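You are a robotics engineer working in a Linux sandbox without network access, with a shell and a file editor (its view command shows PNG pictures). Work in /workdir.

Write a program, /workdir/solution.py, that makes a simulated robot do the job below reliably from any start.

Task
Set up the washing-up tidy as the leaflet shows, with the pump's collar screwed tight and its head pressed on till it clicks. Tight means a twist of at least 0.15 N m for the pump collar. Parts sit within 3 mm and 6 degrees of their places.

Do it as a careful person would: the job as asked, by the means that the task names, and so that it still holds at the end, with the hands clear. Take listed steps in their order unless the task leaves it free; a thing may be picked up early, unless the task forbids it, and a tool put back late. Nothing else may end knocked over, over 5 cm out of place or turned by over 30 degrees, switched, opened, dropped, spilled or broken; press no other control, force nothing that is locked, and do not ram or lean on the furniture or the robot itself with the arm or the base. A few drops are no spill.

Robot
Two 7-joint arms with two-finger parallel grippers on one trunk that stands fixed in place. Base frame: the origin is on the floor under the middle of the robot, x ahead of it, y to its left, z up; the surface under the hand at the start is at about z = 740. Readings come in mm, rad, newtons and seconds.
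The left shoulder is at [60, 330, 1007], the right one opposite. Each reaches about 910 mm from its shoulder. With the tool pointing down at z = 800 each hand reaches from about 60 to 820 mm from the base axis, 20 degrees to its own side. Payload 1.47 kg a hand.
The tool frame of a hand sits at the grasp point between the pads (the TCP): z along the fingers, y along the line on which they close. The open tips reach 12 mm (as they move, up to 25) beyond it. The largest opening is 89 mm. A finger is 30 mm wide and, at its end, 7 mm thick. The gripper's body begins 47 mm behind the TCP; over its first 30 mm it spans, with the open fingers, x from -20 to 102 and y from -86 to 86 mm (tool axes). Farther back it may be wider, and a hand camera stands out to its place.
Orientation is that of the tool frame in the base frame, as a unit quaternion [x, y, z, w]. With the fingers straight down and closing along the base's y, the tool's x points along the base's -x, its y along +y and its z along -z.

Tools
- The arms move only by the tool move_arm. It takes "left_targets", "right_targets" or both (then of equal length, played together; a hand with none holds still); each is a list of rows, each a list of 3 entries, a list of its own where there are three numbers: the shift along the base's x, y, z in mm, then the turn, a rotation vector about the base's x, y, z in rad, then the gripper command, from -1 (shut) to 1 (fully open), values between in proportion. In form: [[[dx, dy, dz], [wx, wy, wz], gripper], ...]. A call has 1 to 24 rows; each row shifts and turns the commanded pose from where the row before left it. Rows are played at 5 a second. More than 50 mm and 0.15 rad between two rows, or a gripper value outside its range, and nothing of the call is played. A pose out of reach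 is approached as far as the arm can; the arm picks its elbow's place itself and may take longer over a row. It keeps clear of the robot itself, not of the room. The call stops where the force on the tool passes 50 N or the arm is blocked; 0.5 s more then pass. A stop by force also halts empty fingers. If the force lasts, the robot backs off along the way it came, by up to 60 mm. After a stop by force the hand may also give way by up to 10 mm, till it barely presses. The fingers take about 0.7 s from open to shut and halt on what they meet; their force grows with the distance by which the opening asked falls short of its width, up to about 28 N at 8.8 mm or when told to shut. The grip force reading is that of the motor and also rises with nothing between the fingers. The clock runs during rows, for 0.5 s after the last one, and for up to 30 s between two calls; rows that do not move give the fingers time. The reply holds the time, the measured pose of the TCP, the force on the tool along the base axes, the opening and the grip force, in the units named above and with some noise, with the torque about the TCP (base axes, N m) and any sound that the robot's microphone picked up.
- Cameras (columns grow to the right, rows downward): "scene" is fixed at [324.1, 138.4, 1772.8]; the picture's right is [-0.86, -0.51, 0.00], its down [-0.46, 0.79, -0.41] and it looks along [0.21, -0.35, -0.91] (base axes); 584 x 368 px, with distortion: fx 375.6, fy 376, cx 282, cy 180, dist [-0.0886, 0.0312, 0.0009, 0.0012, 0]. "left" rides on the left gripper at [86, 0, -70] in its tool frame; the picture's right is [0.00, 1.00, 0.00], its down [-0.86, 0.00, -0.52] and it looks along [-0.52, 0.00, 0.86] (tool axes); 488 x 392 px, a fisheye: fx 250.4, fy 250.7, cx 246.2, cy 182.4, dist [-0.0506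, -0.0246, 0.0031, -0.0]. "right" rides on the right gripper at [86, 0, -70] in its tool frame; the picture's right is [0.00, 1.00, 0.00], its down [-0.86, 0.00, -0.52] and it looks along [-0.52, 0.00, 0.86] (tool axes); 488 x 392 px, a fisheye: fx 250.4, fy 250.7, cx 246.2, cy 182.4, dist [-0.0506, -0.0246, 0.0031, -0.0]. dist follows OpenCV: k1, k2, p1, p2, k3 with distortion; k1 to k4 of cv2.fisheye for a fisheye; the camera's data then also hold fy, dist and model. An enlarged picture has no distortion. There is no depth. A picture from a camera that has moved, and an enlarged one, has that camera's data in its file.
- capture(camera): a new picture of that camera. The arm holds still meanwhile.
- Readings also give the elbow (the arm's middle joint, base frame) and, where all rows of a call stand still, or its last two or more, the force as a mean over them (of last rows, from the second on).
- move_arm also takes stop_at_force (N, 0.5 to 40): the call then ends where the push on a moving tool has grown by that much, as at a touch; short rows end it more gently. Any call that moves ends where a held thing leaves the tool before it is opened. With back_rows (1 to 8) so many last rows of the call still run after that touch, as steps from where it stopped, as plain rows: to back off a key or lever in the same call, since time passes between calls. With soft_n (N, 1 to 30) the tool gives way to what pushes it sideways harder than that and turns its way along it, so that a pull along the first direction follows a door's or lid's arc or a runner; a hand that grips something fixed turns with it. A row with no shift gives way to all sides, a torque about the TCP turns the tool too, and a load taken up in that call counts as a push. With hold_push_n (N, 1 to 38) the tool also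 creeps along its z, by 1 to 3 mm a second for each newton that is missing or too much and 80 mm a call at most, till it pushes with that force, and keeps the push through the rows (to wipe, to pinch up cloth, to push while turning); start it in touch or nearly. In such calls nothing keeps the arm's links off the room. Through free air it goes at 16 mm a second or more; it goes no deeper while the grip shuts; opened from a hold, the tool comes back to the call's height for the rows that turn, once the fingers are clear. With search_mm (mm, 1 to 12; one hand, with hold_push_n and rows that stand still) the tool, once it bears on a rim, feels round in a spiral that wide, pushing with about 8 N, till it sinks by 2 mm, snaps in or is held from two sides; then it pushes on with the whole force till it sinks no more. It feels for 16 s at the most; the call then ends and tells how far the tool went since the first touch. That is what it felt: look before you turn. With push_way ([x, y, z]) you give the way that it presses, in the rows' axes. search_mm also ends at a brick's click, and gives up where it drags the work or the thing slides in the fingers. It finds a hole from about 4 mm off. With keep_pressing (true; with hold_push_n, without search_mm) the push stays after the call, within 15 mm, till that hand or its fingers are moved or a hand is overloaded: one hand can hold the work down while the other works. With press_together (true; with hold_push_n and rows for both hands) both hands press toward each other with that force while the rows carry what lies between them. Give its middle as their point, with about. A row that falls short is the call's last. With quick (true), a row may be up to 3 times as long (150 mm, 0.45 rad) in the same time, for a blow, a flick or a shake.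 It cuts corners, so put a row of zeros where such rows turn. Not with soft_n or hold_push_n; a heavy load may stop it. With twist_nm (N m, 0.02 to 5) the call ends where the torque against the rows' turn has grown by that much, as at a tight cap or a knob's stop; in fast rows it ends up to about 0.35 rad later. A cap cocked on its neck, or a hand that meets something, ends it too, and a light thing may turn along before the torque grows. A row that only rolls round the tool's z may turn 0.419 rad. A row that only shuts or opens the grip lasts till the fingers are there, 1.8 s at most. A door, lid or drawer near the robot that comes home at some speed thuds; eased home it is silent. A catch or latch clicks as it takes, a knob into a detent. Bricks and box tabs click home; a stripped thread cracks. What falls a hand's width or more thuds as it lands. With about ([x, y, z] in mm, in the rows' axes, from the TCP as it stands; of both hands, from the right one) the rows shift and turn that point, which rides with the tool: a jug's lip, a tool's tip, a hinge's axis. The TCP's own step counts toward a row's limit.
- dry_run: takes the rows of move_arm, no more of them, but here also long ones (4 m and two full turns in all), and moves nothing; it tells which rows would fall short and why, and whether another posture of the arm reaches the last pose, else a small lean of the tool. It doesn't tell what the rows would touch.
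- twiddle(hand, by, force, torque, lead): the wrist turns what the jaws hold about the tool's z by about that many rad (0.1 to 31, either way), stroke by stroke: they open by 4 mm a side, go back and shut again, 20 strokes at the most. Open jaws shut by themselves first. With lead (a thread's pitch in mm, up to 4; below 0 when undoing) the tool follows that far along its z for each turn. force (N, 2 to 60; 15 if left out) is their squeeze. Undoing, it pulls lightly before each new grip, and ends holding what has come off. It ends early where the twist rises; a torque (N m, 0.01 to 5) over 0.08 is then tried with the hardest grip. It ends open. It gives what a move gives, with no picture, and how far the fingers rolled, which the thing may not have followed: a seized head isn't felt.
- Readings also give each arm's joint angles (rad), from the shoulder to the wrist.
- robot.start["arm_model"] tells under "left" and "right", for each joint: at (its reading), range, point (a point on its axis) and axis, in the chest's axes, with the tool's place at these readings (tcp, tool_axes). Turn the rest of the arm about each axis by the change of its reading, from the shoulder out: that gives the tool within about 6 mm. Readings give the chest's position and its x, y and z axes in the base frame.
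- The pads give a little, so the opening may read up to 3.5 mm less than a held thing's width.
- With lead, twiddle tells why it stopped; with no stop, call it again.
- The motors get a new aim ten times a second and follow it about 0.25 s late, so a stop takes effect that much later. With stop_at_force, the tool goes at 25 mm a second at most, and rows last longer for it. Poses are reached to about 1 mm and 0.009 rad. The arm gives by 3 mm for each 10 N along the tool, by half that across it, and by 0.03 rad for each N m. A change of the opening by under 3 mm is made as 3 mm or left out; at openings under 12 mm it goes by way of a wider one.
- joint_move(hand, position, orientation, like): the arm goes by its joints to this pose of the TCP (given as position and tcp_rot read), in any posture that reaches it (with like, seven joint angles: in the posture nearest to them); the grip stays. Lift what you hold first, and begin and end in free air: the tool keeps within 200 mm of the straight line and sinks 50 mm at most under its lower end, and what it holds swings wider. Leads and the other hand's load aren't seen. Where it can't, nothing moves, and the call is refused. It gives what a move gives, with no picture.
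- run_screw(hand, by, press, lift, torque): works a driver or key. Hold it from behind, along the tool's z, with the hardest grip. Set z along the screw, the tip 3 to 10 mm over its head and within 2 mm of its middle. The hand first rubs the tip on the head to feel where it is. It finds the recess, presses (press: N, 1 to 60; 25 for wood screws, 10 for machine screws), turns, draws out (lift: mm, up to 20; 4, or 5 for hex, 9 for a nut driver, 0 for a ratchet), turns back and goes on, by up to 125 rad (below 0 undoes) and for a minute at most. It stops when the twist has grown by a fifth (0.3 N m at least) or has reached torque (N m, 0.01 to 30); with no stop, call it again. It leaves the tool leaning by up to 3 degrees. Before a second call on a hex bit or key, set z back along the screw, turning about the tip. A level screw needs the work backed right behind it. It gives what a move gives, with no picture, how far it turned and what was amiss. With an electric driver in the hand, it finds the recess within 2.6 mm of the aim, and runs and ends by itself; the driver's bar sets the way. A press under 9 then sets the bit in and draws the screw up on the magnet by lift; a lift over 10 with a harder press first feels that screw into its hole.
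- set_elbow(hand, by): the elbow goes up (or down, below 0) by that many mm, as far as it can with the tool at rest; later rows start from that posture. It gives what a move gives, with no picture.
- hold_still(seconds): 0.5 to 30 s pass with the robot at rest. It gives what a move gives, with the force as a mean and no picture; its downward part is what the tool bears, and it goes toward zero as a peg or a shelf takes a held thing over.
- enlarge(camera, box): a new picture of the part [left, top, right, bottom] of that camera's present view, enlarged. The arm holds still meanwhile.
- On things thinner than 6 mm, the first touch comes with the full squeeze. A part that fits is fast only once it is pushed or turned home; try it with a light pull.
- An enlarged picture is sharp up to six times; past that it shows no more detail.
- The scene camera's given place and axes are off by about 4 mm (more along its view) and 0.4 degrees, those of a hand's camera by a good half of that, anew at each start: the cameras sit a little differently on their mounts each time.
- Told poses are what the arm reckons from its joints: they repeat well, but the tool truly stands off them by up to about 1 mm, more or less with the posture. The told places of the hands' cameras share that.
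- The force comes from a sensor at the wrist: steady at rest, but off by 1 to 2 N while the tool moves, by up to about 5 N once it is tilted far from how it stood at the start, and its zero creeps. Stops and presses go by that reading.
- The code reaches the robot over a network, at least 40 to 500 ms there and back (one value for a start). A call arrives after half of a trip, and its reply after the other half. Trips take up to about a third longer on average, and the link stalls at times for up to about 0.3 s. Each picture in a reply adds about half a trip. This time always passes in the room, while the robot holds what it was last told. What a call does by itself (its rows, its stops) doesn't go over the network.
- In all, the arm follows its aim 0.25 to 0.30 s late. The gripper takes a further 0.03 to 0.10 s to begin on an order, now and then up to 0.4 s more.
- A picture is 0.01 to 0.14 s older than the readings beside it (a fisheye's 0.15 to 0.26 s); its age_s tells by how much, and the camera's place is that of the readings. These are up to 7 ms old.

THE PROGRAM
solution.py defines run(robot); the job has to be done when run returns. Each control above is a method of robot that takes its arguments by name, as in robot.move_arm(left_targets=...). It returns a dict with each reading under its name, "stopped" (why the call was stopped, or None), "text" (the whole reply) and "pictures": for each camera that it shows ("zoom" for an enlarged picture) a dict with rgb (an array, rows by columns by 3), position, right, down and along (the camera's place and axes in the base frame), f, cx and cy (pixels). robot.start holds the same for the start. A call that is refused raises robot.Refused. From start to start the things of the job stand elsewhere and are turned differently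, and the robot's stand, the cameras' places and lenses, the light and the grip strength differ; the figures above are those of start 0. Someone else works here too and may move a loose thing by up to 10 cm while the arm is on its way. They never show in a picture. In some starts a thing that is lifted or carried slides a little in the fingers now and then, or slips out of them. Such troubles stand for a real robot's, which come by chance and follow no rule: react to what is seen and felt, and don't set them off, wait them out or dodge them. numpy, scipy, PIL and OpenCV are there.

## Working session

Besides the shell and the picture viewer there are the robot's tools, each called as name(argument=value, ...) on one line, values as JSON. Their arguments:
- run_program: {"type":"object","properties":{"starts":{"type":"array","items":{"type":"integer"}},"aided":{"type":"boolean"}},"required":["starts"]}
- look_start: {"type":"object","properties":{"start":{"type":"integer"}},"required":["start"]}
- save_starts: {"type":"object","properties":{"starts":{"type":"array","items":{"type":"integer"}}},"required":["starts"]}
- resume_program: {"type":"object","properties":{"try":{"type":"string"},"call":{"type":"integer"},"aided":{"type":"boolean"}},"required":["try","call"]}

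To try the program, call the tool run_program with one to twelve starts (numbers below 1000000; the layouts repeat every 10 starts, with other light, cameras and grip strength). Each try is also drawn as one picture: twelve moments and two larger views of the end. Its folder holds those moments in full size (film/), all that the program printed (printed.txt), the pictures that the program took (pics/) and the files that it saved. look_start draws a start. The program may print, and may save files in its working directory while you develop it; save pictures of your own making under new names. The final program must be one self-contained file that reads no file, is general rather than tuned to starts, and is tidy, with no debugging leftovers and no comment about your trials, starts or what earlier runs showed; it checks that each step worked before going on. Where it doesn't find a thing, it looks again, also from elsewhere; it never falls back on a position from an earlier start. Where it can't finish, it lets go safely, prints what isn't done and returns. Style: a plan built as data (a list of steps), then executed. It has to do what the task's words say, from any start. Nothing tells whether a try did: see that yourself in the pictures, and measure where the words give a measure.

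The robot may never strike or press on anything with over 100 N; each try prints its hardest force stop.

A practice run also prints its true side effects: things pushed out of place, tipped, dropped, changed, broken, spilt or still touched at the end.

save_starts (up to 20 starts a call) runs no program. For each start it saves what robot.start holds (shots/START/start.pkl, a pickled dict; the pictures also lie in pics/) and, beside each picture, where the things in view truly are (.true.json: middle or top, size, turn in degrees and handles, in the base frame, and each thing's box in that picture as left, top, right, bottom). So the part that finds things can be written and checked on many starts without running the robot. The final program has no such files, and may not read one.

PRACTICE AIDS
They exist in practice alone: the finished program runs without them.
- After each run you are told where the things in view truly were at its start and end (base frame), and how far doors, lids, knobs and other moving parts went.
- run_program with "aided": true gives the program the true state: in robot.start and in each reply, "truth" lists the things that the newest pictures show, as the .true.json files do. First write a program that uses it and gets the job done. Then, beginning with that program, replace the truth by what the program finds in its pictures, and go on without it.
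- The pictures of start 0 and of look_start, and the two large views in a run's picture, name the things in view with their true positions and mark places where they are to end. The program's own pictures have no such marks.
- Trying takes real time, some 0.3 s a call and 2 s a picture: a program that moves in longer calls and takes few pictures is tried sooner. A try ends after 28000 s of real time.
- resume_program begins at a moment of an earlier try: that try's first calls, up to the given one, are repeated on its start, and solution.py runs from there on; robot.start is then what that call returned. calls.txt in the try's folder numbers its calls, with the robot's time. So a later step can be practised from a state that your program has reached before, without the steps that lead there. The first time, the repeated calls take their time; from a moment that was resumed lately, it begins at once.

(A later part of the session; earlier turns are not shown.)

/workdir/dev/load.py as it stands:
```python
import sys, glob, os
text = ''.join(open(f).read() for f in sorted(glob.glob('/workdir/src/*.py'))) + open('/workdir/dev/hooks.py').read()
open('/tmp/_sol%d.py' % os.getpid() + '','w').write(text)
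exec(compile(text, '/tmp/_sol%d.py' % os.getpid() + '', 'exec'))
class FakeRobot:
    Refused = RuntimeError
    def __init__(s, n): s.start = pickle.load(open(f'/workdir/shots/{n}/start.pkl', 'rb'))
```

```bash
cd /workdir && cat src/g_rig.py src/b_body.py
```

```text
# ---------------------------------------------------------------- moving and looking

UNSEEN = TABLE + 235                # till the bench has been looked over, things are taken to stand this high
WALLS = np.array([420, -595])       # the bench's back and side wall, from the tray's middle


class Setback(Exception):
    """Something didn't go as meant; the step is taken up anew."""


class Refusal(Setback):
    """The robot refused a call."""


class NoWay(Setback):
    """No hand can get at a part, or bring it on."""


class Rig:
    """The robot with its arms, and what is known of the things on the bench."""

    def __init__(self, robot):
        self.robot, self.things = robot, make_things()
        self.seats = make_seats(self.things)
        self.arms = [Arm(hand, robot.start) for hand in ('left', 'right')]
        self.floor = UNSEEN     # the hands stay above this
        self.settled = True
        self.clicks = 0         # how many have been heard

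    @contextmanager
    def keeping_above(self, floor):
        self.floor = floor
        try:
            yield
        finally:
            self.floor = TABLE if self.things.leaflet.pose is not None else UNSEEN

    def other(self, arm):
        return self.arms[arm is self.arms[0]]

    def placed(self, *but):
        """The things whose poses are known, but for these."""
        return [thing for thing in vars(self.things).values() if thing.pose is not None and thing not in but]

    def seats_of(self, thing):
        """Those seats and holders of a thing whose places are known."""
        return [seat for seat in vars(self.seats).values() if seat.part is thing and {seat.base, seat.frame} <= set(self.placed())]

    def homes(self, thing):
        """For each of them, the poses in which it may be there."""
        return [seat.likely_poses for seat in self.seats_of(thing)]

    def room(self, arm, *but, parked=False):
        """The arm's surroundings without its load and the things named, if need be with the other arm taken as parked."""
        other = self.other(arm)
        balls = other.balls((PARKED if parked else other.joints)[None])[0]
        return Room(self.placed(arm.held, *but), balls, self.floor, self.walls(arm))

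    def walls(self, arm):
        """Where the walls are; till the tray shows that, the arm goes no farther out than it has to."""
        if self.things.tray.pose is not None:
            return WALLS + self.things.tray.pose[:2, 3]
        limbs = arm.limb_balls(arm.joints[None])[0]
        return 950, min(-520, (limbs[:, 1] - limbs[:, 3]).min() - FAR)

    def call(self, control, **arguments):
        """Runs a control that gives readings, and tells why it was stopped, if it was."""
        try:
            reply = getattr(self.robot, control)(**arguments)
        except self.robot.Refused as refusal:
            log('   refused', control, refusal)  # dev
            raise Refusal(f'{control} was refused: {refusal}') from refusal
        watch_reply(self, control, arguments, reply)  # dev
        self.settled = control == 'hold_still'
        self.clicks += any(word in reply['text'].partition('heard:')[2] for word in ('snap', 'click'))
        for arm in self.arms:
            arm.read(reply)
        for arm in self.arms:
            if arm.held and arm.opening < 2:
                thing, arm.held = arm.held, None
                thing.lose()
                raise Setback(f'the {thing.name} slipped out of the fingers')
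        return reply['stopped']

    def play(self, arm, rows, **options):
        """Plays (shift, turn) rows with the gripper as it is told to be."""
        rows = [[list(map(float, shift)), list(map(float, turn)), arm.order] for shift, turn in rows]
        for first in range(0, len(rows), 24):
            stopped = self.call('move_arm', **{f'{arm.hand}_targets': rows[first:first + 24]}, **options)
            if stopped:
                return stopped
        return None

    def slide(self, arm, target, step=20.0, **options):
        """Moves the tool along a straight line, by `step` mm a row."""
        twist = twist_between(arm.tool, target, np.zeros(3))
        count = int(max(length(twist[:3]) / step, length(twist[3:]) / 0.08)) + 1
        return self.play(arm, [(twist[:3] / count, twist[3:] / count)] * count, **options)

    def open_to(self, arm, opening):
        arm.held, arm.order = None, float(np.clip(opening / 44 - 1, -1, 1))
        self.play(arm, [(np.zeros(3), np.zeros(3))])

    def take_posture(self, arm, joints, tool=None, halvings=2):
        tool = arm.tools(joints[None])[0] if tool is None else tool
        try:
            stopped = self.call('joint_move', hand=arm.hand, position=tool[:3, 3].tolist(), like=joints.tolist(),
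                                orientation=Rotation.from_matrix(tool[:3, :3]).as_quat().tolist())
        except Refusal:
            if not halvings:
                raise
            self.take_posture(arm, (arm.joints + joints) / 2, halvings=halvings - 1)
            return self.take_posture(arm, joints, tool, halvings - 1)
        if np.abs(arm.joints - joints).max() > 0.25: log('   posture', np.round(joints, 2), 'got', arm.joints)  # dev
        if stopped:
            raise Setback(f'the {arm.hand} arm was stopped on its way: {stopped}')

    def follow(self, arm, route, tool=None):
        for joints in route[:-1]:
            self.take_posture(arm, joints)
        self.take_posture(arm, route[-1], tool)

    def park(self, arm):
        if np.abs(arm.joints - PARKED)[:6].max() > 0.1:
            route = find_route(arm, self.room(arm), np.append(PARKED[:6], np.clip(arm.joints[6], -2.5, 2.5)))
            if route is None:
                raise Setback(f'the {arm.hand} arm has no free way back')
            self.follow(arm, route)

    def travel(self, arm, tool, work):
        """Brings the tool through free air to a pose from which it can slide on to the pose `work`."""
        at_work, _ = arm.solve(work[None])
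        (joints,), _ = arm.solve(tool[None], at_work)
        if self.room(arm).to_other_arm(arm.balls(np.vstack([at_work, np.linspace(arm.joints, joints, 12)]))).min() < 60:
            self.park(self.other(arm))
        route = find_route(arm, self.room(arm), joints)
        if route is None:
            self.park(self.other(arm))
            route = find_route(arm, self.room(arm), joints)
        if route is None:
            raise Setback(f'the {arm.hand} arm has no free way there')
        self.follow(arm, route, tool)

    def snap(self, arm, points):
        """An enlarged picture of these points from where the camera is, or None if it doesn't face them."""
        lens, local = arm.lens, carry(inv(arm.tool @ CAMERA), points)
        angle = angle_between(local, Z)
        bent = angle * (1 + sum(k * angle ** (2 * i + 2) for i, k in enumerate(lens['dist'])))
        pixels = unit(local[:, :2]) * (lens['f'] * bent)[:, None] + (lens['cx'], lens['cy'])
        centre, half = (pixels.min(axis=0) + pixels.max(axis=0)) / 2, np.clip(np.ptp(pixels, axis=0).max() / 2, 30, 150)
        size = np.array(lens['rgb'].shape[1::-1])
        if (centre < 0).any() or (centre > size).any():
            return None
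        centre = np.clip(centre, half + 1, size - half - 1)
        if not self.settled:
            self.call('hold_still', seconds=0.5)
        reply = self.robot.enlarge(camera=arm.hand, box=[int(v) for v in (*(centre - half), *(centre + half))])
        balls = np.vstack([each.balls(each.joints[None], loaded=False)[0] for each in self.arms])
        return View(reply['pictures']['zoom'], arm, balls)

    def watch(self, arm, points, unlike=(), but=(), distances=(270, 370, 470), steepness=0.72):
        """Brings the camera to where it sees the points well, and tells whether it got there."""
        room = self.room(arm)
        for joints in plan_view(arm, room, self.room(arm, *but), points, unlike, distances, steepness):
            if np.array_equal(joints, arm.joints):
                return True
            route = find_route(arm, room, joints)
            if route:
                self.follow(arm, route)
                return True
        return False


# ---------------------------------------------------------------- the robot's body

TABLE = 740.0
WIDE_OPEN = 88.8
CAMERA = pose_of((85.8, 0, -70.3), np.column_stack([Y, unit((-0.8559, 0, -0.5172)), unit((-0.5172, 0, 0.8559))]))
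PARKED = np.array([0.0, -0.55, 0.0, 2.15, 0.0, 1.45, -2.5])
LOWEST = np.array([-1.7, -1.3, -0.9, 0.58, -2.2, -1.4, -2.88])     # joint ranges, with room to spare
HIGHEST = np.array([1.7, 1.7, 0.9, 2.8, 2.2, 2.4, 2.88])


def tip_length(opening):
    """How far the finger tips reach beyond the TCP."""
    return np.sqrt(55 ** 2 - (opening / 2 - 8.9) ** 2) - 30


def gap_for(width):
    """The opening with which the fingers go over a thing."""
    return min(round(width + 11), 88)


def withdrawn(tool, by):
    """The tool's pose drawn back from a grip: upward where the fingers point about down, else along them."""
    closing, fingers = tool[..., :3, 1], tool[..., :3, 2]
    way = np.where(fingers[..., 2:] < -np.cos(35 * DEG), unit(Z - closing * closing[..., 2:]), -fingers)
    return shifted(tool, way * np.asarray(by)[..., None])


def ball_block(low, high, radius):
    """Balls (x, y, z, radius) that fill a box."""
    spans = [np.linspace(a + radius, b - radius, int(np.ceil((b - a) / (1.4 * radius) - 0.42))) if b - a > 2 * radius
             else [(a + b) / 2] for a, b in zip(low, high)]
    return np.array([(*centre, radius) for centre in itertools.product(*spans)])


def ball_row(start, end, radius):
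    count = int(np.ceil(length(np.subtract(end, start)) / (0.8 * radius))) + 1
    return np.column_stack([np.linspace(start, end, count), np.full(count, radius)])


@lru_cache(None)
def hand_balls(opening):
    """Balls that cover a gripper with its camera, in the tool's frame."""
    pad, tip = opening / 2, tip_length(opening)
    knuckle = (0, np.interp(opening, (0, 44, 89), (38, 58, 73)), np.interp(opening, (0, 44, 89), (-39, -52, -68)))
    finger = np.vstack([ball_block((-16, pad, tip - 44), (16, pad + 6.5, tip), 3.25),
                        ball_block((-9, pad, tip - 52), (9, pad + 14, tip - 7), 7),
                        ball_row((0, pad + 14, tip - 56), knuckle, 16)])
    return np.vstack([finger, finger * [1, -1, 1, 1],
                      ball_block((-24, -56, -90), (24, 56, -45), 20), ball_block((-42, -56, -155), (42, 56, -70), 28),
                      ball_block((68, -16, -101), (112, 16, -54), 16), ball_row((80, 0, -92), (37, 0, -120), 16),
                      ball_block((-61, -30, -128), (-29, 30, -72), 16), ball_row((0, 0, -150), (0, 0, -250), 50)])


class Arm:
    """One arm: its kinematics, its last readings and what it holds."""

    def __init__(self, hand, start):
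        model = start['arm_model'][hand]
        chest = pose_of(start['chest position'], np.transpose(start['chest axes']))
        self.hand, self.lens = hand, start['pictures'][hand]
        self.zero = np.array(model['at'])
        self.pivots, self.axes = carry(chest, model['point']), unit(model['axis']) @ chest[:3, :3].T
        self.zero_tool = chest @ pose_of(model['tcp'], rot(rotvec_of(np.transpose(model['tool_axes']))))
        shoulder, _, upper, elbow, wrist = self.pivots[:5]
        forearm = self.axes[4] * (self.axes[4] @ (elbow - wrist))
        outward = self.axes * np.sign(shoulder[1])
        bulge = wrist + 80 * outward[5]
        self.limbs = {1: ball_row(shoulder - 60 * outward[1], upper, 75),
                      3: np.vstack([ball_row(elbow - 40 * outward[3], elbow + 60 * outward[3], 65),
                                    ball_row(wrist + forearm, wrist + 0.6 * forearm, 60)]),
                      4: np.vstack([ball_row(wrist + 0.55 * forearm, bulge + 0.25 * forearm, 52),
                                    ball_row(bulge + 0.25 * forearm, bulge, 48)]),
                      5: np.vstack([ball_row(bulge, wrist - 25 * outward[5], 50), ball_row(wrist, backed(self.zero_tool, 250)[:3, 3], 52)])}
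        self.mount = np.eye(4)      # where the camera truly sits, in the frame of its told pose
        self.white = None           # the bench's colour to this camera
        self.order = 1.0            # the gripper's standing command
        self.held = None            # the thing in the fingers
        self.hold = None            # its pose in the tool's frame
        self.grip = None            # the grip with which it was taken
        self.source = None          # the tool's pose when it was taken
        self.read(start)

    def read(self, reply):
        self.tool = pose_of(reply[f'{self.hand}_position'], Rotation.from_quat(reply[f'{self.hand}_tcp_rot']).as_matrix())
        self.joints = np.array(reply[f'{self.hand}_joint angles'])
        self.opening = reply[f'{self.hand}_opening']
        self.force = np.array(reply[f'{self.hand}_wrist_force'])
        if self.held:
            self.held.pose = self.tool @ self.hold

    def links(self, joints):
        """For each row of joint angles, how each link has moved from the model's posture."""
        turns = rot(((joints - self.zero)[..., None] * self.axes).reshape(-1, 3)).reshape(-1, 7, 3, 3)
        links = pose_of(self.pivots - (turns @ self.pivots[..., None])[..., 0], turns)
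        for i in range(1, 7):
            links[:, i] = links[:, i - 1] @ links[:, i]
        return links

    def tools(self, joints):
        return self.links(joints)[:, 6] @ self.zero_tool

    def solve(self, targets, seeds=None):
        """Joint angles with the elbow up for a stack of tool poses, and which of them are in reach."""
        joints = np.array(np.broadcast_to(PARKED if seeds is None else seeds, (len(targets), 7)))
        if seeds is None:
            joints[:, 0] = self.axes[0, 2] * heading(backed(targets, 250)[:, :3, 3] - self.pivots[0])
        for damping in np.geomspace(60, 3, 18 if seeds is None else 10):
            links = self.links(joints)
            tools = links[:, 6] @ self.zero_tool
            axes = (links[:, :6, :3, :3] @ self.axes[:6, :, None])[..., 0]
            pivots = (links[:, :6, :3, :3] @ self.pivots[:6, :, None])[..., 0] + links[:, :6, :3, 3]
            effects = np.concatenate([np.cross(axes, tools[:, None, :3, 3] - pivots),
                                      200 * np.cross(axes, tools[:, None, :3, 2])], axis=2)
            misses = np.hstack([(targets - tools)[:, :3, 3], 200 * (targets - tools)[:, :3, 2]])
            pull = (damping * np.array([0, 0, 0.9, 0, 0.25, 0])) ** 2
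            steps = np.linalg.solve(effects @ effects.swapaxes(1, 2) + np.diag(pull + damping ** 2),
                                    effects @ misses[..., None] - (pull * joints[:, :6])[..., None])[..., 0]
            steps /= np.maximum(np.abs(steps).max(axis=1, keepdims=True) / 0.5, 1)
            joints[:, :6] = np.clip(joints[:, :6] + steps, LOWEST[:6], HIGHEST[:6])
        left = inv(self.tools(joints)) @ targets
        joints[:, 6] += heading(left[:, :3, 0]) * np.sign(self.axes[6] @ self.zero_tool[:3, 2])
        if seeds is None:
            joints[:, 6] = wrapped(joints[:, 6])
        return joints, (length(left[:, :3, 3]) < 1.5) & (length(left[:, :2, 2]) < 0.01) & (np.abs(joints[:, 6]) < HIGHEST[6])

    def limb_balls(self, joints):
        links = self.links(joints)
        return np.concatenate([moved_balls(links[:, link], balls) for link, balls in self.limbs.items()], axis=1)

    def balls(self, joints, loaded=True):
        """Balls that cover the arm, its hand and its load in each of these postures."""
        balls = hand_balls(round(self.opening))
        if self.held and loaded:
            balls = np.vstack([balls, moved_balls(self.hold, self.held.balls)])
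        return np.concatenate([self.limb_balls(joints), moved_balls(self.tools(joints), balls)], axis=1)


def moved_balls(poses, balls):
    centres = carry(poses, balls[:, :3])
    return np.concatenate([centres, np.broadcast_to(balls[:, 3:], centres.shape[:-1] + (1,))], axis=-1)


def strain(joints):
    """How awkward postures are: a swung elbow, a stretched or folded arm, a wrist bent back, a joint near its end."""
    _, _, swing, elbow, twist, wrist, roll = np.where(np.arange(7) == 5, joints, np.abs(joints)).T
    excesses = [swing / 0.45, twist / 1.6, (1.0 - elbow) / 0.4, (elbow - 2.45) / 0.25,
                (0.45 - wrist) / 0.4, (wrist - 2.0) / 0.3, (roll - 2.55) / 0.35]
    return sum(np.maximum(excess, 0) ** 2 for excess in excesses)
```

```bash
cd /workdir && cat dev/x_swing.py dev/t_leg.py dev/hooks.py dev/build.py
```

```text
def follow(self, arm, route, tool=None):
    for i, joints in enumerate(route):
        if arm.held:
            path = np.linspace(arm.joints, joints, 30); tools = arm.tools(path); room = self.room(arm)
            gaps = room.clearance(moved_balls(tools @ arm.hold, arm.held.balls))
            down = (tools[:, :3, :3].transpose(0, 2, 1) @ -Z)
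            log('   leg', np.round(joints, 2), 'to', np.round(tools[-1, :3, 3]), 'load gap %.0f at %d' % (gaps.min(), gaps.argmin()), 'gravity in pad plane', np.round(np.arctan2(down[::6, 0], down[::6, 2]) / DEG), 'y', np.round(down[::6, 1], 1))
        t0 = LAST['t']
        self.take_posture(arm, joints, tool if i == len(route) - 1 else None)
        if arm.held:
            v = self.snap(arm, corners(arm.held, 25))
            g = refit(guess_hold(self, arm, [v]), [v], [])
            rel = inv(arm.tool) @ g.pose @ inv(arm.hold)
            log('      took %.1f s; swing %.0f shift %s score %.2f joints off %.2f' % (LAST['t'] - t0, rotvec_of(rel[:3, :3])[1] / DEG, np.round(rel[:3, 3]), g.score, np.abs(arm.joints - joints).max()))
            if abs(rotvec_of(rel[:3, :3])[1]) > 0.3: raise SystemExit
Rig.follow = follow
def put_in(rig, seat, move):
    arm = move.arm; at = move.end @ inv(arm.hold); back = arm.tool
    for k in range(5):
        log('  there'); rig.travel(arm, shifted(at, (seat.depth + HOVER + 15) * Z), at)
        log('  back'); rig.travel(arm, back, arm.source)
    raise SystemExit
_run = run
def run(robot):
    with suppress(SystemExit): _run(robot)
exec(open('/workdir/dev/load.py').read())
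from scipy.spatial.transform import Slerp
rig=restore(Counted(FakeRobot(0)),pickle.load(open('/workdir/runs/038_start119/state4.pkl','rb')))
arm=rig.arms[0]; th=rig.things; f=th.flask
a=np.array([0.15,0.32,0.02,2.03,1.06,0.95,1.03]); b=np.array([-0.46,0.56,0.03,1.17,0.99,1.55,-1.79])
arm.joints=a; arm.tool=arm.tools(a[None])[0]; arm.opening=52; arm.held=f; arm.hold=inv(arm.tool)@shifted(rig.seats.flask.pose,39*Z); f.pose=arm.tool@arm.hold
rig.arms[1].joints=PARKED
room=rig.room(arm)
def rep(name,tools):
    hand=room.clearance(moved_balls(tools,hand_balls(52))); load=room.clearance(moved_balls(tools@arm.hold,f.balls))
    _print(name); _print('  tcp z',np.round(tools[:,2,3])); _print('  hand',np.round(hand)); _print('  load',np.round(load))
s=np.linspace(0,1,16)
T=arm.tools(a+s[:,None]*(b-a)); rep('joint line',T)
line=T[0,:3,3]+s[:,None]*(T[-1,:3,3]-T[0,:3,3]); _print('  off line',np.round(length(T[:,:3,3]-line)))
rep('slerp',pose_of(line,Slerp([0,1],Rotation.from_matrix(T[[0,-1],:3,:3]))(s).as_matrix()))
m=np.abs(b-a).max(); rep('equal speeds',arm.tools(a+np.clip(b-a,-s[:,None]*m,s[:,None]*m)))
b2=b.copy(); b2[6]+=2*np.pi; rep('other way round',arm.tools(a+s[:,None]*(b2-a)))


# ======================================================== development only
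import pickle, time, re, os, traceback
from PIL import Image
np.set_printoptions(suppress=True, linewidth=200, precision=2)
SHOWN, MERITS, NOTED, LAST = [], {}, [], {}
_LOG = []
def log(*a):
    if not _LOG: _LOG.append(open('log.txt', 'w') if not os.getcwd().rstrip('/') == '/workdir' else __import__('sys').stdout)
    print(*a, file=_LOG[0], flush=True)
_print = print
def print(*a, **k):
    if 'file' not in k and _LOG and _LOG[0].name == 'log.txt': log('>>>', *a)
    _print(*a, **k)
def describe(m):
    a, b = m.start @ m.grip['tool'], m.end @ m.grip['tool']
    f = lambda t: 'tilt %.0f az %.0f cam %.0f' % (angle_between(t[:3, 2], -Z) / DEG, heading(t[:3, 2]) / DEG, heading(t[:3, 0]) / DEG)
    return '%s cost %.1f w %.0f flaw %.1f %s | %s -> %s at %s up %s' % (m.arm.hand, m.cost, m.grip['width'], m.grip['flaw'], m.kind, f(a), f(b), np.round(m.end[:3, 3]), np.round(m.end[:3, 2], 1))
def overlay(v, mesh, pose, others):
    im = np.clip(v.rgb * 1.3, 0, 255).astype('u1').copy()
    for u in v.project(carry(pose, v.outline(mesh, pose, 300, others)[0]))[0]:
        cv2.circle(im, (int(round(u[0])), int(round(u[1]))), 1, (255, 0, 255), -1)
    up = -v.pose[2, :2]
    k = int(round(np.arctan2(up[0], up[1]) / (np.pi / 2))) % 4
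    return np.ascontiguousarray(np.rot90(im, -k))
def note(search, g):
    NOTED.append('t%.0f s%.2f C%.2f g%.0f c%.2f' % (angle_between(g.pose[:3, 2], Z) / DEG, g.score, g.closure, g.gain, search.rate(g.pose[None], 2.0)[1][0]))
def show(g, views, others, bad=False):
    n = len(SHOWN); SHOWN.append(g.thing.name)
    log('   [%d]%s %s mid %s tilt %.1f yaw %.1f score %.2f C %.2f %s share %s moved %.1f' % (n, ' BAD' * bool(bad), g.thing.name, np.round(g.middle, 1), angle_between(g.pose[:3, 2], Z) / DEG, heading(g.pose[:3, 0]) / DEG, g.score, g.closure, g.scores, g.shares,
        length(g.middle - g.thing.middle) if g.thing.pose is not None else -1), '{%s}' % ' | '.join(NOTED) if len(NOTED) > 1 or (bad and NOTED) else '')
    NOTED.clear()
    if views and _LOG[0].name == 'log.txt':
        os.makedirs('fits', exist_ok=True)
        Image.fromarray(np.hstack([cv2.resize(overlay(v, *g.body, others), (488, 488)) for v in views[:6]])).save('fits/%03d.jpg' % n, quality=88)
        pickle.dump(dict(name=g.thing.name, pose=g.pose, views=[v.raw for v in views], poses={k: t.pose for k, t in vars(LAST['rig'].things).items()}, mounts={a.hand: a.mount for a in LAST['rig'].arms}, whites={a.hand: a.white for a in LAST['rig'].arms}), open('fits/%03d.pkl' % n, 'wb'))
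_V0 = View.__init__
def _vinit(s, p, a, b):
    _V0(s, p, a, b); s.raw = dict(hand=a.hand, pic={k: v for k, v in p.items() if k != 'rgb'}, png=cv2.imencode('.png', p['rgb'])[1], balls=b.astype('f4'))
View.__init__ = _vinit
NAMES = {'tidy tray': 'tray', 'tidy parts board': 'board', 'sponge cradle': 'cradle', 'brush dish': 'dish', 'palm brush': 'brush', 'square flask': 'flask', 'pump barrel': 'barrel', 'pump collar': 'collar', 'pump head': 'head', 'cloth rail': 'rail'}
def watch_reply(rig, control, arguments, reply):
    LAST['t'] = reply.get('t'); LAST['rig'] = rig
    heard = reply['text'].partition('heard:')[2].split('\n')[0]
    stop = reply['stopped'] or ''
    if heard or (stop and not ('as much as was asked' in stop and arguments.get('stop_at_force', 0) <= 4)) or control == 'twiddle' or 'search_mm' in arguments:
        extra = [l for l in reply['text'].split('\n') if re.match('fingers|strokes|search|felt', l)]
        log('   ! call %d t %.0f' % (rig.robot.n, reply['t']), control, arguments.get('stop_at_force', ''), stop[:150], 'HEARD' * bool(heard), heard, *extra)
        if 'search_mm' in arguments: log(reply['text'].split('\n')[-3:])
class Counted:
    def __init__(s, robot): s.r, s.n, s.start, s.Refused = robot, 0, {**RESUME['start'], 'pictures': RESUME['lens']} if RESUME else robot.start, robot.Refused
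    def __getattr__(s, name):
        f = getattr(s.r, name)
        def g(**k):
            r = f(**k); s.n += 1
            return r
        return g
RESUME = None
def skip_step(rig, k, step):
    if RESUME and k < RESUME['step']: return True
    st = {'poses': {n: t.pose for n, t in vars(rig.things).items()}, 'lasts': {n: t.last for n, t in vars(rig.things).items()}, 'riders': {n: [r.name for r in t.riders] for n, t in vars(rig.things).items()},
          'mounts': [a.mount for a in rig.arms], 'whites': [a.white for a in rig.arms], 'orders': [a.order for a in rig.arms], 'joints': [a.joints for a in rig.arms], 'call': rig.robot.n, 'step': k,
          'start': {n: v for n, v in rig.robot.start.items() if n != 'pictures'}, 'lens': {a.hand: {**a.lens, 'rgb': np.zeros(a.lens['rgb'].shape[:2] + (0,))} for a in rig.arms}}
    pickle.dump(st, open('state%d.pkl' % k, 'wb')); log('STEP', k, step.title, 'call', rig.robot.n, 't', LAST.get('t'), 'cpu %.0f' % time.process_time())
def restore(robot, st):
    robot.start = {**st['start'], 'pictures': st['lens']}; robot.n = st['call']
    rig = Rig(robot); by = {t.name: t for t in vars(rig.things).values()}
    for n, p in st['poses'].items():
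        t = getattr(rig.things, n); t.pose, t.last, t.riders = p, st['lasts'][n], {by[r] for r in st['riders'][n]}
    for a, m, o, w, j in zip(rig.arms, st['mounts'], st['orders'], st['whites'], st['joints']): a.mount, a.order, a.white, a.joints = m, o, w, j; a.tool = a.tools(j[None])[0]
    rig.floor = TABLE; LAST['rig'] = rig
    return rig
def maybe_resumed(rig):
    log('start')
    if not RESUME: return rig
    rig = restore(rig.robot, RESUME); rig.call('hold_still', seconds=0.5)
    return rig
def meddle(at, seat, attempt): return at
def verdict(rig): log('END call', rig.robot.n, 't', LAST.get('t'), 'cpu %.0f' % time.process_time())
import sys, glob, re, pickle
final = '--final' in sys.argv
text = ''.join(open(f).read() for f in sorted(glob.glob('/workdir/src/*.py')))
if final:
    text = ''.join(l for l in text.splitlines(True) if not l.rstrip().endswith('# dev'))
else:
    text += open('/workdir/dev/hooks.py').read()
    for f in sys.argv[1:]:
        if f.endswith('.pkl'):
            text += 'RESUME = pickle.loads(%r)\n' % open(f, 'rb').read(); print('resume at call', pickle.load(open(f, 'rb'))['call'])
        else: text += open(f).read()
open('/workdir/solution.py', 'w').write(text)
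compile(text, 'solution.py', 'exec'); print(len(text.splitlines()), 'lines')
```

```bash
cd /workdir && cat runs/041_start119/log.txt | cut -c1-260; ls runs/041_start119 runs/041_start119/film; tail -n 40 runs/041_start119/calls.txt
```

```text
start
STEP 4 stand the flask in the square pocket call 177 t 364.1 cpu 1
  move flask left cost 3.9 w 52 flaw 0.0 seat | tilt 45 az -105 cam -105 -> tilt 45 az -90 cam 90 at [561.  93. 759.] up [0. 0. 1.]
   [0] flask mid [628.6 373.5 766. ] tilt 90.0 yaw -51.5 score 0.73 C 0.74 [0.8  0.69] share [1. 1.] moved 3.6 {t90 s0.73 C0.70 g371 c0.98 | t90 s0.73 C0.70 g371 c0.98}
   gripped 51.8 of 52.0 off [0.1 0.3 1.2] force [0.4 0.  0.2]
   [1] flask mid [628.2 374.5 789.7] tilt 91.6 yaw -89.4 score 0.65 C 0.61 [0.66 0.67] share [0.85 0.96] moved 1.8 
  move flask left cost 2.2 w 52 flaw 0.0 seat | tilt 45 az -105 cam -105 -> tilt 46 az -90 cam 90 at [561.  93. 759.] up [0. 0. 1.]
  there
   leg [-0.43  0.87  0.03  1.17  0.57  1.64 -2.36] to [626. 423. 859.] load gap 20 at 0 gravity in pad plane [-45. -45. -45. -45. -45.] y [0. 0. 0. 0. 0.]
      took 3.5 s; swing 0 shift [-0. -1.  0.] score 0.68 joints off 0.02
   leg [-0.18  0.55  0.02  1.56  0.15  1.51 -1.15] to [548. 369. 870.] load gap 40 at 0 gravity in pad plane [-45. -40. -31. -20.  -7.] y [ 0.  -0.2 -0.4 -0.5 -0.5]
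      took 5.1 s; swing 0 shift [-1. -1.  0.] score 0.57 joints off 0.01
   leg [0.15 0.32 0.02 2.03 1.06 0.95 1.03] to [560. 103. 885.] load gap 40 at 0 gravity in pad plane [ 4.  8. 17. 30. 41.] y [-0.5 -0.5 -0.5 -0.4 -0.2]
      took 6.3 s; swing -4 shift [ 3. -2.  4.] score 0.63 joints off 0.01
  back
   leg [-0.32  0.53  0.02  1.6   0.28  1.72 -1.8 ] to [491. 393. 891.] load gap 40 at 0 gravity in pad plane [ 47.  41.  26.   6. -14.] y [-0.  -0.4 -0.6 -0.7 -0.6]
      took 7.9 s; swing -4 shift [ 2. -1.  4.] score 0.64 joints off 0.02
   leg [-0.42  0.91  0.03  1.14  0.58  1.62 -2.36] to [632. 419. 842.] load gap 40 at 0 gravity in pad plane [-27. -33. -38. -41. -44.] y [-0.6 -0.5 -0.4 -0.2 -0.1]
      took 4.3 s; swing -2 shift [ 2. -1.  4.] score 0.61 joints off 0.01
   leg [-0.39  0.96  0.03  1.18  0.59  1.53 -2.38] to [636. 400. 799.] load gap 20 at 29 gravity in pad plane [-45. -45. -45. -45. -45.] y [0. 0. 0. 0. 0.]
      took 3.8 s; swing -5 shift [ 4. -1.  4.] score 0.63 joints off 0.00
  there
   leg [-0.38  0.92  0.03  1.18  0.6   1.56 -2.35] to [638. 395. 827.] load gap 21 at 0 gravity in pad plane [-45. -45. -45. -45. -45.] y [0. 0. 0. 0. 0.]
      took 4.5 s; swing -6 shift [ 4. -1.  3.] score 0.61 joints off 0.01
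   leg [ 0.02  0.2   0.02  1.42  0.45  1.07 -0.39] to [ 690.  229. 1173.] load gap 40 at 0 gravity in pad plane [-45. -37. -30. -27. -29.] y [ 0.  -0.1 -0.2 -0.2 -0.2]
      took 6.1 s; swing -4 shift [ 2. -1.  4.] score 0.62 joints off 0.02
   leg [0.15 0.32 0.02 2.03 1.06 0.95 1.03] to [560. 103. 885.] load gap 40 at 0 gravity in pad plane [-33. -20.   3.  27.  41.] y [-0.3 -0.5 -0.6 -0.5 -0.3]
      took 6.1 s; swing -4 shift [ 2. -2.  4.] score 0.62 joints off 0.00
  back
   leg [-0.34  0.43  0.02  2.03  1.09  1.76 -0.79] to [485. 231. 941.] load gap 40 at 0 gravity in pad plane [46. 51. 56. 58. 59.] y [-0.  -0.2 -0.4 -0.7 -0.9]
      took 6.3 s; swing -7 shift [ 5. -1.  3.] score 0.62 joints off 0.02
   leg [-0.37  0.91  0.03  1.15  0.6   1.59 -2.33] to [644. 389. 840.] load gap 40 at 0 gravity in pad plane [ 52. -34. -51. -53. -50.] y [-1.  -0.9 -0.8 -0.5 -0.2]
      took 5.6 s; swing -5 shift [ 2. -1.  5.] score 0.63 joints off 0.06
   leg [-0.39  0.96  0.03  1.18  0.59  1.53 -2.38] to [636. 400. 799.] load gap 20 at 29 gravity in pad plane [-45. -45. -45. -45. -45.] y [-0. -0.  0.  0.  0.]
      took 4.1 s; swing -5 shift [ 2. -1.  5.] score 0.64 joints off 0.05
  there
   leg [-0.41  0.87  0.03  1.17  0.58  1.63 -2.34] to [631. 410. 860.] load gap 20 at 0 gravity in pad plane [-45. -45. -45. -45. -45.] y [-0. -0. -0. -0. -0.]
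      took 4.7 s; swing -4 shift [ 2. -1.  4.] score 0.65 joints off 0.01
   leg [-0.2   0.25  0.05  1.46  0.47  1.32 -1.33] to [ 646.  324. 1096.] load gap 40 at 0 gravity in pad plane [-45. -39. -34. -31. -28.] y [-0.  -0.1 -0.1 -0.1 -0.1]
      took 5.0 s; swing -6 shift [ 3. -1.  4.] score 0.65 joints off 0.01
   leg [0.15 0.32 0.02 2.03 1.06 0.95 1.03] to [560. 103. 885.] load gap 40 at 0 gravity in pad plane [-28. -26.  -9.  20.  41.] y [-0.  -0.4 -0.6 -0.6 -0.4]
      took 7.1 s; swing -5 shift [ 3. -2.  4.] score 0.63 joints off 0.01
  back
   leg [0.04 0.19 0.03 1.57 0.87 1.46 0.06] to [ 577.  114. 1124.] load gap 40 at 0 gravity in pad plane [46. 48. 45. 39. 28.] y [ 0.  -0.2 -0.4 -0.6 -0.7]
      took 5.5 s; swing -6 shift [ 2. -2.  5.] score 0.63 joints off 0.04
   leg [-0.42  0.9   0.03  1.14  0.58  1.63 -2.35] to [632. 420. 849.] load gap 40 at 0 gravity in pad plane [ 15. -10. -28. -38. -43.] y [-0.7 -0.7 -0.6 -0.4 -0.2]
      took 6.4 s; swing -4 shift [ 2. -1.  5.] score 0.65 joints off 0.03
   leg [-0.39  0.96  0.03  1.18  0.59  1.53 -2.38] to [636. 400. 799.] load gap 20 at 29 gravity in pad plane [-45. -45. -45. -45. -45.] y [0. 0. 0. 0. 0.]
      took 3.9 s; swing -4 shift [ 2. -1.  5.] score 0.63 joints off 0.04
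  there
   leg [-0.35  0.91  0.03  1.17  0.61  1.57 -2.32] to [647. 377. 839.] load gap 20 at 0 gravity in pad plane [-45. -45. -45. -45. -45.] y [0. 0. 0. 0. 0.]
      took 4.4 s; swing -5 shift [ 2. -1.  5.] score 0.63 joints off 0.06
   leg [-0.24  0.37  0.04  1.85  0.53  1.52 -1.49] to [494. 290. 898.] load gap 40 at 0 gravity in pad plane [-45. -44. -42. -38. -33.] y [ 0.  -0.1 -0.3 -0.4 -0.5]
      took 4.9 s; swing -5 shift [ 2. -1.  4.] score 0.60 joints off 0.01
   leg [0.15 0.32 0.02 2.03 1.06 0.95 1.03] to [560. 103. 885.] load gap 40 at 0 gravity in pad plane [-27.  -8.  15.  33.  44.] y [-0.6 -0.7 -0.7 -0.5 -0.3]
      took 6.8 s; swing -5 shift [ 2. -2.  4.] score 0.61 joints off 0.03
  back
   leg [-0.46  0.56  0.03  1.17  0.99  1.55 -1.79] to [ 697.  405. 1106.] load gap 40 at 0 gravity in pad plane [ 47.  44.  19. -31. -54.] y [ 0.  -0.5 -0.8 -0.8 -0.4]
      took 8.4 s; swing -37 shift [10. -1.  8.] score 0.53 joints off 0.01
runs/041_start119:
calls.txt
film
film.png
fits
log.txt
pics
printed.txt
solution.py
state4.pkl

runs/041_start119/film:
00_362s.png
01_381s.png
02_381s.png
03_401s.png
04_423s.png
05_423s.png
06_446s.png
07_446s.png
08_470s.png
09_494s.png
10_494s.png
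11_519s.png
219 445.9 s enlarge
220 450.3 s joint_move
221 451.7 s hold_still
222 452.1 s enlarge
223 455.9 s joint_move
224 457.3 s hold_still
225 457.8 s enlarge
226 459.9 s joint_move
227 461.4 s hold_still
228 461.8 s enlarge
229 464.7 s joint_move
230 466.1 s hold_still
231 466.5 s enlarge
232 469.7 s joint_move
233 471.1 s hold_still
234 471.5 s enlarge
235 476.8 s joint_move
236 478.2 s hold_still
237 478.6 s enlarge
238 482.2 s joint_move
239 483.7 s hold_still
240 484.1 s enlarge
241 488.7 s joint_move
242 490.1 s hold_still
243 490.6 s enlarge
244 492.6 s joint_move
245 494.0 s hold_still
246 494.4 s enlarge
247 496.9 s joint_move
248 498.4 s hold_still
249 498.8 s enlarge
250 501.9 s joint_move
251 503.3 s hold_still
252 503.8 s enlarge
253 508.6 s joint_move
254 510.1 s hold_still
255 510.5 s enlarge
256 517.1 s joint_move
257 518.5 s hold_still
258 518.9 s enlarge
```

```bash
cd /workdir && export OMP_NUM_THREADS=1 OPENBLAS_NUM_THREADS=1; python3 dev/t_leg.py; cat src/j_job.py
```

```text
joint line
  tcp z [ 885.  901.  916.  931.  947.  962.  978.  993. 1008. 1024. 1038. 1053. 1067. 1081. 1094. 1107.]
  hand [40. 39. 28. 40. 40. 40. 40. 40. 40. 40. 40. 40. 40. 40. 40. 40.]
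  load [40. 40. 40. 40. 40. 40. 40. 40. 40. 40. 40. 40. 40. 40. 40. 40.]
  off line [ 0. 13. 24. 33. 40. 46. 49. 51. 51. 49. 45. 40. 32. 23. 12.  0.]
slerp
  tcp z [ 885.  900.  915.  930.  945.  959.  974.  989. 1004. 1018. 1033. 1048. 1063. 1078. 1092. 1107.]
  hand [40. 40. 40. 40. 40. 40. 40. 40. 40. 40. 40. 40. 40. 40. 40. 40.]
  load [40. 40. 40. 40. -1.  0. -1. 40. 40. 40. 40. 40. 40. 40. 40. 40.]
equal speeds
  tcp z [ 885.  858.  910.  991. 1064. 1107. 1107. 1107. 1107. 1107. 1107. 1107. 1107. 1107. 1107. 1107.]
  hand [ 40. -12.  40.  40.  40.  40.  40.  40.  40.  40.  40.  40.  40.  40.  40.  40.]
  load [40. -0.  1. 40. 40. 40. 40. 40. 40. 40. 40. 40. 40. 40. 40. 40.]
other way round
  tcp z [ 885.  901.  916.  931.  947.  962.  978.  993. 1009. 1024. 1038. 1053. 1067. 1081. 1094. 1107.]
  hand [40. 29. 22. 25. 36. 40. 40. 40. 40. 40. 40. 40. 40. 40. 40. 40.]
  load [40. 40. 40. 40. 40. 40. 40. 40. 40. 40. 40. 40. 40. 40. 40. 40.]


# ---------------------------------------------------------------- handling the parts

TIGHT = 0.23        # the twist to which the collar is screwed, in N m
PITCH = 3.0         # of its thread


def come_near(rig, arm, at, grip):
    """Brings the hand, opened for a grip, to where it can slide in to the pose `at`."""
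    rig.open_to(arm, gap_for(grip['width']))
    rig.travel(arm, withdrawn(at, grip['stand_off']), at)


def slide_in(rig, arm, at, grip):
    """Slides the open fingers in to the pose `at`, a little higher where they catch; tells whether they got there."""
    if not rig.slide(arm, withdrawn(at, grip['stand_off'] - 12), 5, stop_at_force=6):
        for goal in (at, shifted(at, 2.5 * Z)):
            if rig.slide(arm, goal, 4, stop_at_force=5):
                rig.slide(arm, shifted(arm.tool, 1.5 * Z))
            if length((arm.tool - at)[:3, 3]) < 4.5:
                return True
    return False


def close_on(rig, arm, thing, at, grip):
    """Slides the fingers round a thing, shuts them and checks that they hold it."""
    there = slide_in(rig, arm, at, grip)
    if there:
        rig.open_to(arm, 0)
    log('   gripped', arm.opening, 'of', grip['width'], 'off', np.round(twist_between(at, arm.tool, np.zeros(3))[:3], 1), 'force', arm.force)  # dev
    if not there or abs(arm.opening - grip['width'] + 1) > 3.5:
        let_go(rig, arm, grip)
        thing.misses.append(grip)
        thing.lose()
        raise Setback(f'the fingers missed the {thing.name}')


def let_go(rig, arm, grip):
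    rig.open_to(arm, gap_for(grip['width']))
    rig.slide(arm, withdrawn(arm.tool, grip['stand_off']), 5, stop_at_force=12)


def pick_up(rig, thing, move):
    """Takes a last look at a thing, lifts it and measures how it lies in the fingers; False if it is not as planned."""
    arm, grip, thing.pose = move.arm, move.grip, move.start
    come_near(rig, arm, move.start @ grip['tool'], grip)
    confirm(rig, thing, arm)
    change = twist_between(move.start, thing.pose, thing.mesh.middle)
    if length(change[:3]) > 5 or length(change[3:]) > 9 * DEG:
        log('   changed', np.round(change, 2))  # dev
        return False
    close_on(rig, arm, thing, thing.pose @ grip['tool'], grip)
    rise = rig.room(arm, thing).rise(thing, thing.pose)
    arm.held, arm.hold, arm.grip, arm.source = thing, inv(arm.tool) @ thing.pose, grip, arm.tool
    if rig.slide(arm, shifted(arm.tool, rise * Z), 5, stop_at_force=12):
        release_at(rig, arm, arm.source)
        thing.lose()
        raise Setback(f'the {thing.name} does not come free')
    views = two_views(rig, landmarks(thing), corners(thing, 18), [thing], arm)
    if measure(rig, [guess_hold(rig, arm, views)], views):
        raise Setback(f'the {thing.name} is not seen in the fingers')
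    return True


def lower(rig, arm, at, height):
    """Lowers the tool to `at`, gently from that height on, till its load bears; tells how far above `at` that was."""
    for above, step, force in ((height, 4, 6), (3, 3, 6), (-8, 1, 4)):
        if arm.tool[2, 3] > at[2, 3] + above and rig.slide(arm, shifted(at, above * Z), step, stop_at_force=force):
            break
    log('   bears at', np.round(twist_between(at, arm.tool, np.zeros(3)) * [1, 1, 1, 57.3, 57.3, 57.3], 1), 'force', arm.force)  # dev
    return arm.tool[2, 3] - at[2, 3]


def release_at(rig, arm, at):
    lower(rig, arm, at, 10)
    let_go(rig, arm, arm.grip)


def set_down(rig, arm, at):
    """Carries the load to where the tool has the pose `at`, and leaves it there."""
    rig.travel(arm, shifted(at, rig.room(arm).rise(arm.held, at @ arm.hold) * Z), at)
    arm.held.stopovers += 1
    release_at(rig, arm, at)


def line_up(rig, arm, seat):
    """Holds the load just over its seat, lined up by sight; gives the tool's pose that seats it, or None if the load has swung."""
    for _ in range(4):
        views = seat_views(rig, seat, arm)
        unseen = measure(rig, [guess_hold(rig, arm, views), guess_upright(seat.base)], views)
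        if seat.base in unseen:
            seat.base.lose()
        if unseen:
            raise Setback(f'the {unseen[0].name} is not seen where it should be')
        miss, at = seat.miss, seat.nearest @ inv(arm.hold)
        log('   miss', np.round(miss * [1, 1, 1, 57.3, 57.3, 57.3], 1))  # dev
        if length(miss[3:]) > 10 * DEG:
            rig.slide(arm, shifted(arm.tool, 25 * Z), 5, stop_at_force=12)
            return None
        rig.slide(arm, shifted(at, (seat.depth + HOVER) * Z), 5, stop_at_force=6)
        if length(miss[:2]) < 3 and length(miss[3:]) < 3 * DEG:
            return at
    raise Setback(f'the {seat.part.name} does not stay in line')


def push_down(rig, arm, depth, most):
    """Presses straight down in small steps till a click, that depth or that many newtons; then eases off."""
    touch, unloaded, clicks = arm.tool, arm.force, rig.clicks
    for _ in range(14):
        sunk = touch[2, 3] - arm.tool[2, 3]
        if rig.clicks > clicks or sunk > depth or arm.force[2] - unloaded[2] > most:
            break
        rig.slide(arm, shifted(touch, -(sunk + 3) * Z), 1.5)
        log('   push', np.round((arm.tool - touch)[:3, 3], 1), arm.force - unloaded, rig.clicks)  # dev
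    for _ in range(4):
        if arm.force[2] - unloaded[2] > 3:
            rig.slide(arm, shifted(arm.tool, (arm.force - unloaded) * (0.25, 0.25, 0.55)), 3)
            log('   ease', np.round((arm.tool - touch)[:3, 3], 1), arm.force - unloaded)  # dev


def sink_in(rig, arm, seat, at, asides):
    """Lowers the load into its seat and tells whether it went in.

    Where it catches on the rim, it is lowered again from where the hand has given way to, then from the spots aside.
    """
    for aside in [np.zeros(3), *asides]:
        for _ in range(3):
            short = lower(rig, arm, shifted(at, aside), seat.depth + 2.5)
            if seat.push and short < seat.depth + 3:
                push_down(rig, arm, short + 2, seat.push)
            if arm.tool[2, 3] - at[2, 3] < seat.entered:
                return True
            aside = (arm.tool - at)[:3, 3] * (1, 1, 0)
        rig.slide(arm, shifted(at, aside + (seat.depth + 5) * Z), 5, stop_at_force=12)
    return False


def put_in(rig, seat, move):
    """Carries the load to its seat and lowers it in, lining it up anew where it stands on the rim; False if it has swung."""
    arm, hover = move.arm, (seat.depth + HOVER) * Z
    at = move.end @ inv(arm.hold)
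    rig.travel(arm, shifted(at, hover + 15 * Z), at)
    for asides in ([], fan(1.4 * X, Z, 6), fan(2.6 * Y, Z, 9)):
        rig.slide(arm, shifted(at, hover), 5, stop_at_force=6)
        at = line_up(rig, arm, seat)
        if at is None:
            return False
        at = meddle(at, seat, len(asides))  # dev
        if sink_in(rig, arm, seat, at, asides):
            let_go(rig, arm, move.grip)
            return True
    raise Setback(f'the {seat.part.name} does not go in')


def drag(rig, thing, move):
    """Presses the finger tips on a thing and draws it along."""
    arm, at = move.arm, move.start @ move.grip['tool']
    come_near(rig, arm, at, move.grip)
    confirm(rig, thing, arm)
    if thing.apart(thing.pose, move.start) < 2:
        rig.open_to(arm, 0)
        lower(rig, arm, at, 8)
        rig.slide(arm, shifted(arm.tool, (move.end - move.start)[:3, 3]), 3, hold_push_n=4, push_way=[0, 0, -1])
        rig.slide(arm, shifted(arm.tool, 25 * Z), 5, stop_at_force=12)
        thing.pose = move.end
        thing.lose()


def next_move(rig, seat, direct):
    part = seat.part
    rooms = {arm: rig.room(arm, part, parked=True) for arm in rig.arms}
    move = plan_move(rooms, seat, rig.things.board, direct)
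    if move.kind is None and not any(arm.held for arm in rig.arms):
        move = plan_drag(rooms, part)
    if move.kind is None:
        raise NoWay(f'there is no way to move the {part.name}')
    log('  move', part.name, describe(move))  # dev
    return move


def deliver(rig, seat, direct):
    """Takes the part that is held to its seat or to a stopover, and tells whether it sits after that."""
    for _ in range(3):
        move = next_move(rig, seat, direct)
        if move.kind == 'set down':
            set_down(rig, move.arm, move.end @ inv(move.arm.hold))
            return False
        if put_in(rig, seat, move):
            return inspect(rig, seat, move.arm)
    raise Setback(f'the {seat.part.name} keeps sliding in the fingers')


def advance(rig, seat, direct=True):
    """Makes one move with a part, and tells whether it sits after that."""
    need(rig, seat.part)
    move = next_move(rig, seat, direct)
    if move.kind == 'drag':
        drag(rig, seat.part, move)
        return False
    return pick_up(rig, seat.part, move) and deliver(rig, seat, direct)


def make_way(rig, part):
    """Lays the rail down on the board, if it still stands in its holder and may keep the hands from the part; tells whether it did."""
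    rail, holder = rig.things.rail, rig.seats.rail_holder
    need(rig, rail)
    if part is rail or any(arm.held for arm in rig.arms) or not holder.holds:
        return False
    advance(rig, rig.seats.rail, direct=False)
    return True


def fit_part(rig, seat):
    """Brings a part to its seat, if need be by way of the board, and sees that it sits."""
    need(rig, seat.frame, seat.base, seat.part)
    if length(seat.miss[:3]) < 15 and inspect(rig, seat):
        return
    if seat.part.riders:
        raise Setback(f'the {seat.part.name} is off its place, with other parts on it')
    seat.base.riders.discard(seat.part)
    for _ in range(6):
        try:
            if advance(rig, seat):
                return
        except NoWay:
            if not make_way(rig, seat.part):
                seat.part.lose()
                raise
    raise Setback(f'the {seat.part.name} does not get to its place')


def come_over(rig, seat, grips):
    """Brings a hand straight over a seated part; gives the arm, the grip and the pose to slide down to."""
    part = seat.part
    options = [(cost, arm, grip, pose) for arm in rig.arms for grip, cost, pose in
               zip(grips, *rate_pose(levelled(part.pose, part.mesh.middle), part.sides, 25, arm, rig.room(arm, part, parked=True), grips))]
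    cost, arm, grip, pose = min(options, key=itemgetter(0))
    if cost == np.inf:
        raise Setback(f'no hand gets over the {part.name}')
    come_near(rig, arm, pose @ grip['tool'], grip)
    if not inspect(rig, seat, arm):
        raise Setback(f'the {part.name} has come off')
    return arm, grip, part.turned_like(levelled(part.pose, carry(grip['tool'], 15 * Z)), pose) @ grip['tool']


def top_grips(thing):
    return thing.grips[(thing.grips['flaw'] == 0) & (thing.grips['tool'][:, 2, 2] < -0.999)]


def screw_on(rig, seat):
    """Puts the collar on the flask's neck and turns it till the twist rises."""
    if seat.part not in seat.base.riders or seat.part.pose is None or seat.base.pose is None:
        fit_part(rig, seat)
    arm, grip, at = come_over(rig, seat, top_grips(seat.part))
    close_on(rig, arm, seat.part, at, grip)
    stopped = rig.call('twiddle', hand=arm.hand, by=22, force=20, torque=TIGHT, lead=PITCH)
    seat.part.pose = shifted(seat.part.pose, (arm.tool[2, 3] - at[2, 3]) * Z)
    let_go(rig, arm, grip)
    if not inspect(rig, seat, arm) or 'torque' not in (stopped or '') or seat.miss[2] < -3:
        raise Setback(f'the {seat.part.name} is not tight yet')
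    seat.part.pose = seat.nearest


def press_on(rig, seat):
    """Puts the head on the pump's stem; unless it has clicked by then, the finger tips press it home."""
    clicks = rig.clicks
    fit_part(rig, seat)
    if rig.clicks == clicks or seat.miss[2] < -3:
        top = pose_of(seat.part.top + tip_length(0) * Z, UPSIDE_DOWN)
        arm, grip, at = come_over(rig, seat, np.concatenate([seat.part.grip(spin @ top, 0) for spin in spins(ROUND)]))
        rig.open_to(arm, 0)
        lower(rig, arm, at, 6)
        push_down(rig, arm, seat.loose + 4, 36)
        rig.slide(arm, shifted(at, 25 * Z))
        if not inspect(rig, seat, arm) or seat.miss[2] < -3:
            raise Setback(f'the {seat.part.name} is not home yet')


def straighten(rig, seat):
    """Grips a seated part that is turned or leans, and sets it straight as it stands."""
    arm, grip, at = come_over(rig, seat, top_grips(seat.part))
    if seat.askew.any():
        close_on(rig, arm, seat.part, at, grip)
        turn, foot = seat.askew, seat.part.pose[:3, 3]
        rig.slide(arm, twisted(arm.tool, turn, foot), 3)
        seat.part.pose = twisted(seat.part.pose, turn, foot)
        let_go(rig, arm, grip)
        inspect(rig, seat, arm)


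def set_true(rig, seat):
    """Sees that a part sits, and sits straight."""
    need(rig, seat.frame, seat.base, seat.part)
    if not seat.holds:
        fit_part(rig, seat)
    for _ in range(4):
        if seat.askew.any():
            straighten(rig, seat)
    if seat.askew.any():
        raise Setback(f'the {seat.part.name} does not stay straight')


def look_all_over(rig, *seats):
    """Looks at the finished tidy, and sees to any part that no longer sits."""
    tray = rig.things.tray
    need(rig, tray, *(seat.part for seat in seats))
    points = np.vstack([landmarks(seat.part)[::6] for seat in seats])
    views = two_views(rig, points, np.vstack([corners(thing, 5) for thing in tray.stack]), tray.stack)
    unseen = measure(rig, [Guess(thing, thing.pose, LEVEL) for thing in [seat.part for seat in reversed(seats)] + [tray]], views)
    for seat in seats:  # dev
        log('   final', seat.part.name, np.round(seat.miss * [1, 1, 1, 57.3, 57.3, 57.3], 1), seat.holds, seat.part in unseen)  # dev
    for seat in seats:
        if seat.part in unseen:
            inspect(rig, seat)
        set_true(rig, seat)


def draw_back(rig):
    for arm in rig.arms:
        rig.park(arm)


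def clear_hands(rig):
    """Puts back what is held, or at least down, and draws the hands away from the bench."""
    for arm in sorted(rig.arms, key=lambda arm: arm.held is not None):
        thing = arm.held
        with suppress(Setback):
            if arm.tool[2, 3] < TALLEST + 40:
                rise = rig.room(arm).rise(thing, arm.tool @ arm.hold) if thing else 50
                rig.slide(arm, shifted(arm.tool, rise * Z), 5, stop_at_force=8)
            if thing:
                set_down(rig, arm, arm.source)
        with suppress(Setback):
            if arm.held:
                release_at(rig, arm, shifted(arm.tool, (TABLE - carry(arm.tool @ arm.hold, thing.feet)[:, 2].min()) * Z))
            rig.park(arm)
        if thing:
            thing.lose()


# ---------------------------------------------------------------- the plan

TRIES = 8


@dataclass
class Step:
    title: str
    action: callable
    seats: tuple = ()


def make_plan(seats):
    return [Step('find the tray and the parts', survey),
            Step('set the sponge cradle into the middle pocket', fit_part, (seats.cradle,)),
            Step('set the brush dish into the round pocket', fit_part, (seats.dish,)),
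            Step('stand the brush in its dish', fit_part, (seats.brush,)),
            Step('stand the flask in the square pocket', fit_part, (seats.flask,)),
            Step('hang the pump barrel in the flask', fit_part, (seats.barrel,)),
            Step('screw the collar on tight', screw_on, (seats.collar,)),
            Step('press the pump head on till it clicks', press_on, (seats.head,)),
            Step('point the spout at the cradle', set_true, (seats.head,)),
            Step('stand the cloth rail in its holes', fit_part, (seats.rail,)),
            Step('set the cloth rail upright', set_true, (seats.rail,)),
            Step('check that all still sits', look_all_over, (seats.cradle, seats.dish, seats.brush, seats.flask, seats.head, seats.rail)),
            Step('draw the hands back', draw_back)]


def perform(rig, step):
    """Carries out a step, beginning it anew after a setback of any kind; tells whether it was done."""
    for _ in range(TRIES):
        try:
            step.action(rig, *step.seats)
            return True
        except Exception as setback:
            if not isinstance(setback, Setback): log('>>> CRASH', traceback.format_exc())  # dev
            print(f'{step.title}: {setback}')
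            clear_hands(rig)
    return False


def run(robot):
    robot = Counted(robot)  # dev
    rig = Rig(robot)
    rig = maybe_resumed(rig)  # dev
    plan = make_plan(rig.seats)
    for done, step in enumerate(plan):
        if skip_step(rig, done, step): continue  # dev
        if not perform(rig, step):
            print('Not done:', '; '.join(step.title for step in plan[done:]))
            verdict(rig)  # dev
            return
    print('The washing-up tidy is set up.')
    verdict(rig)  # dev
```

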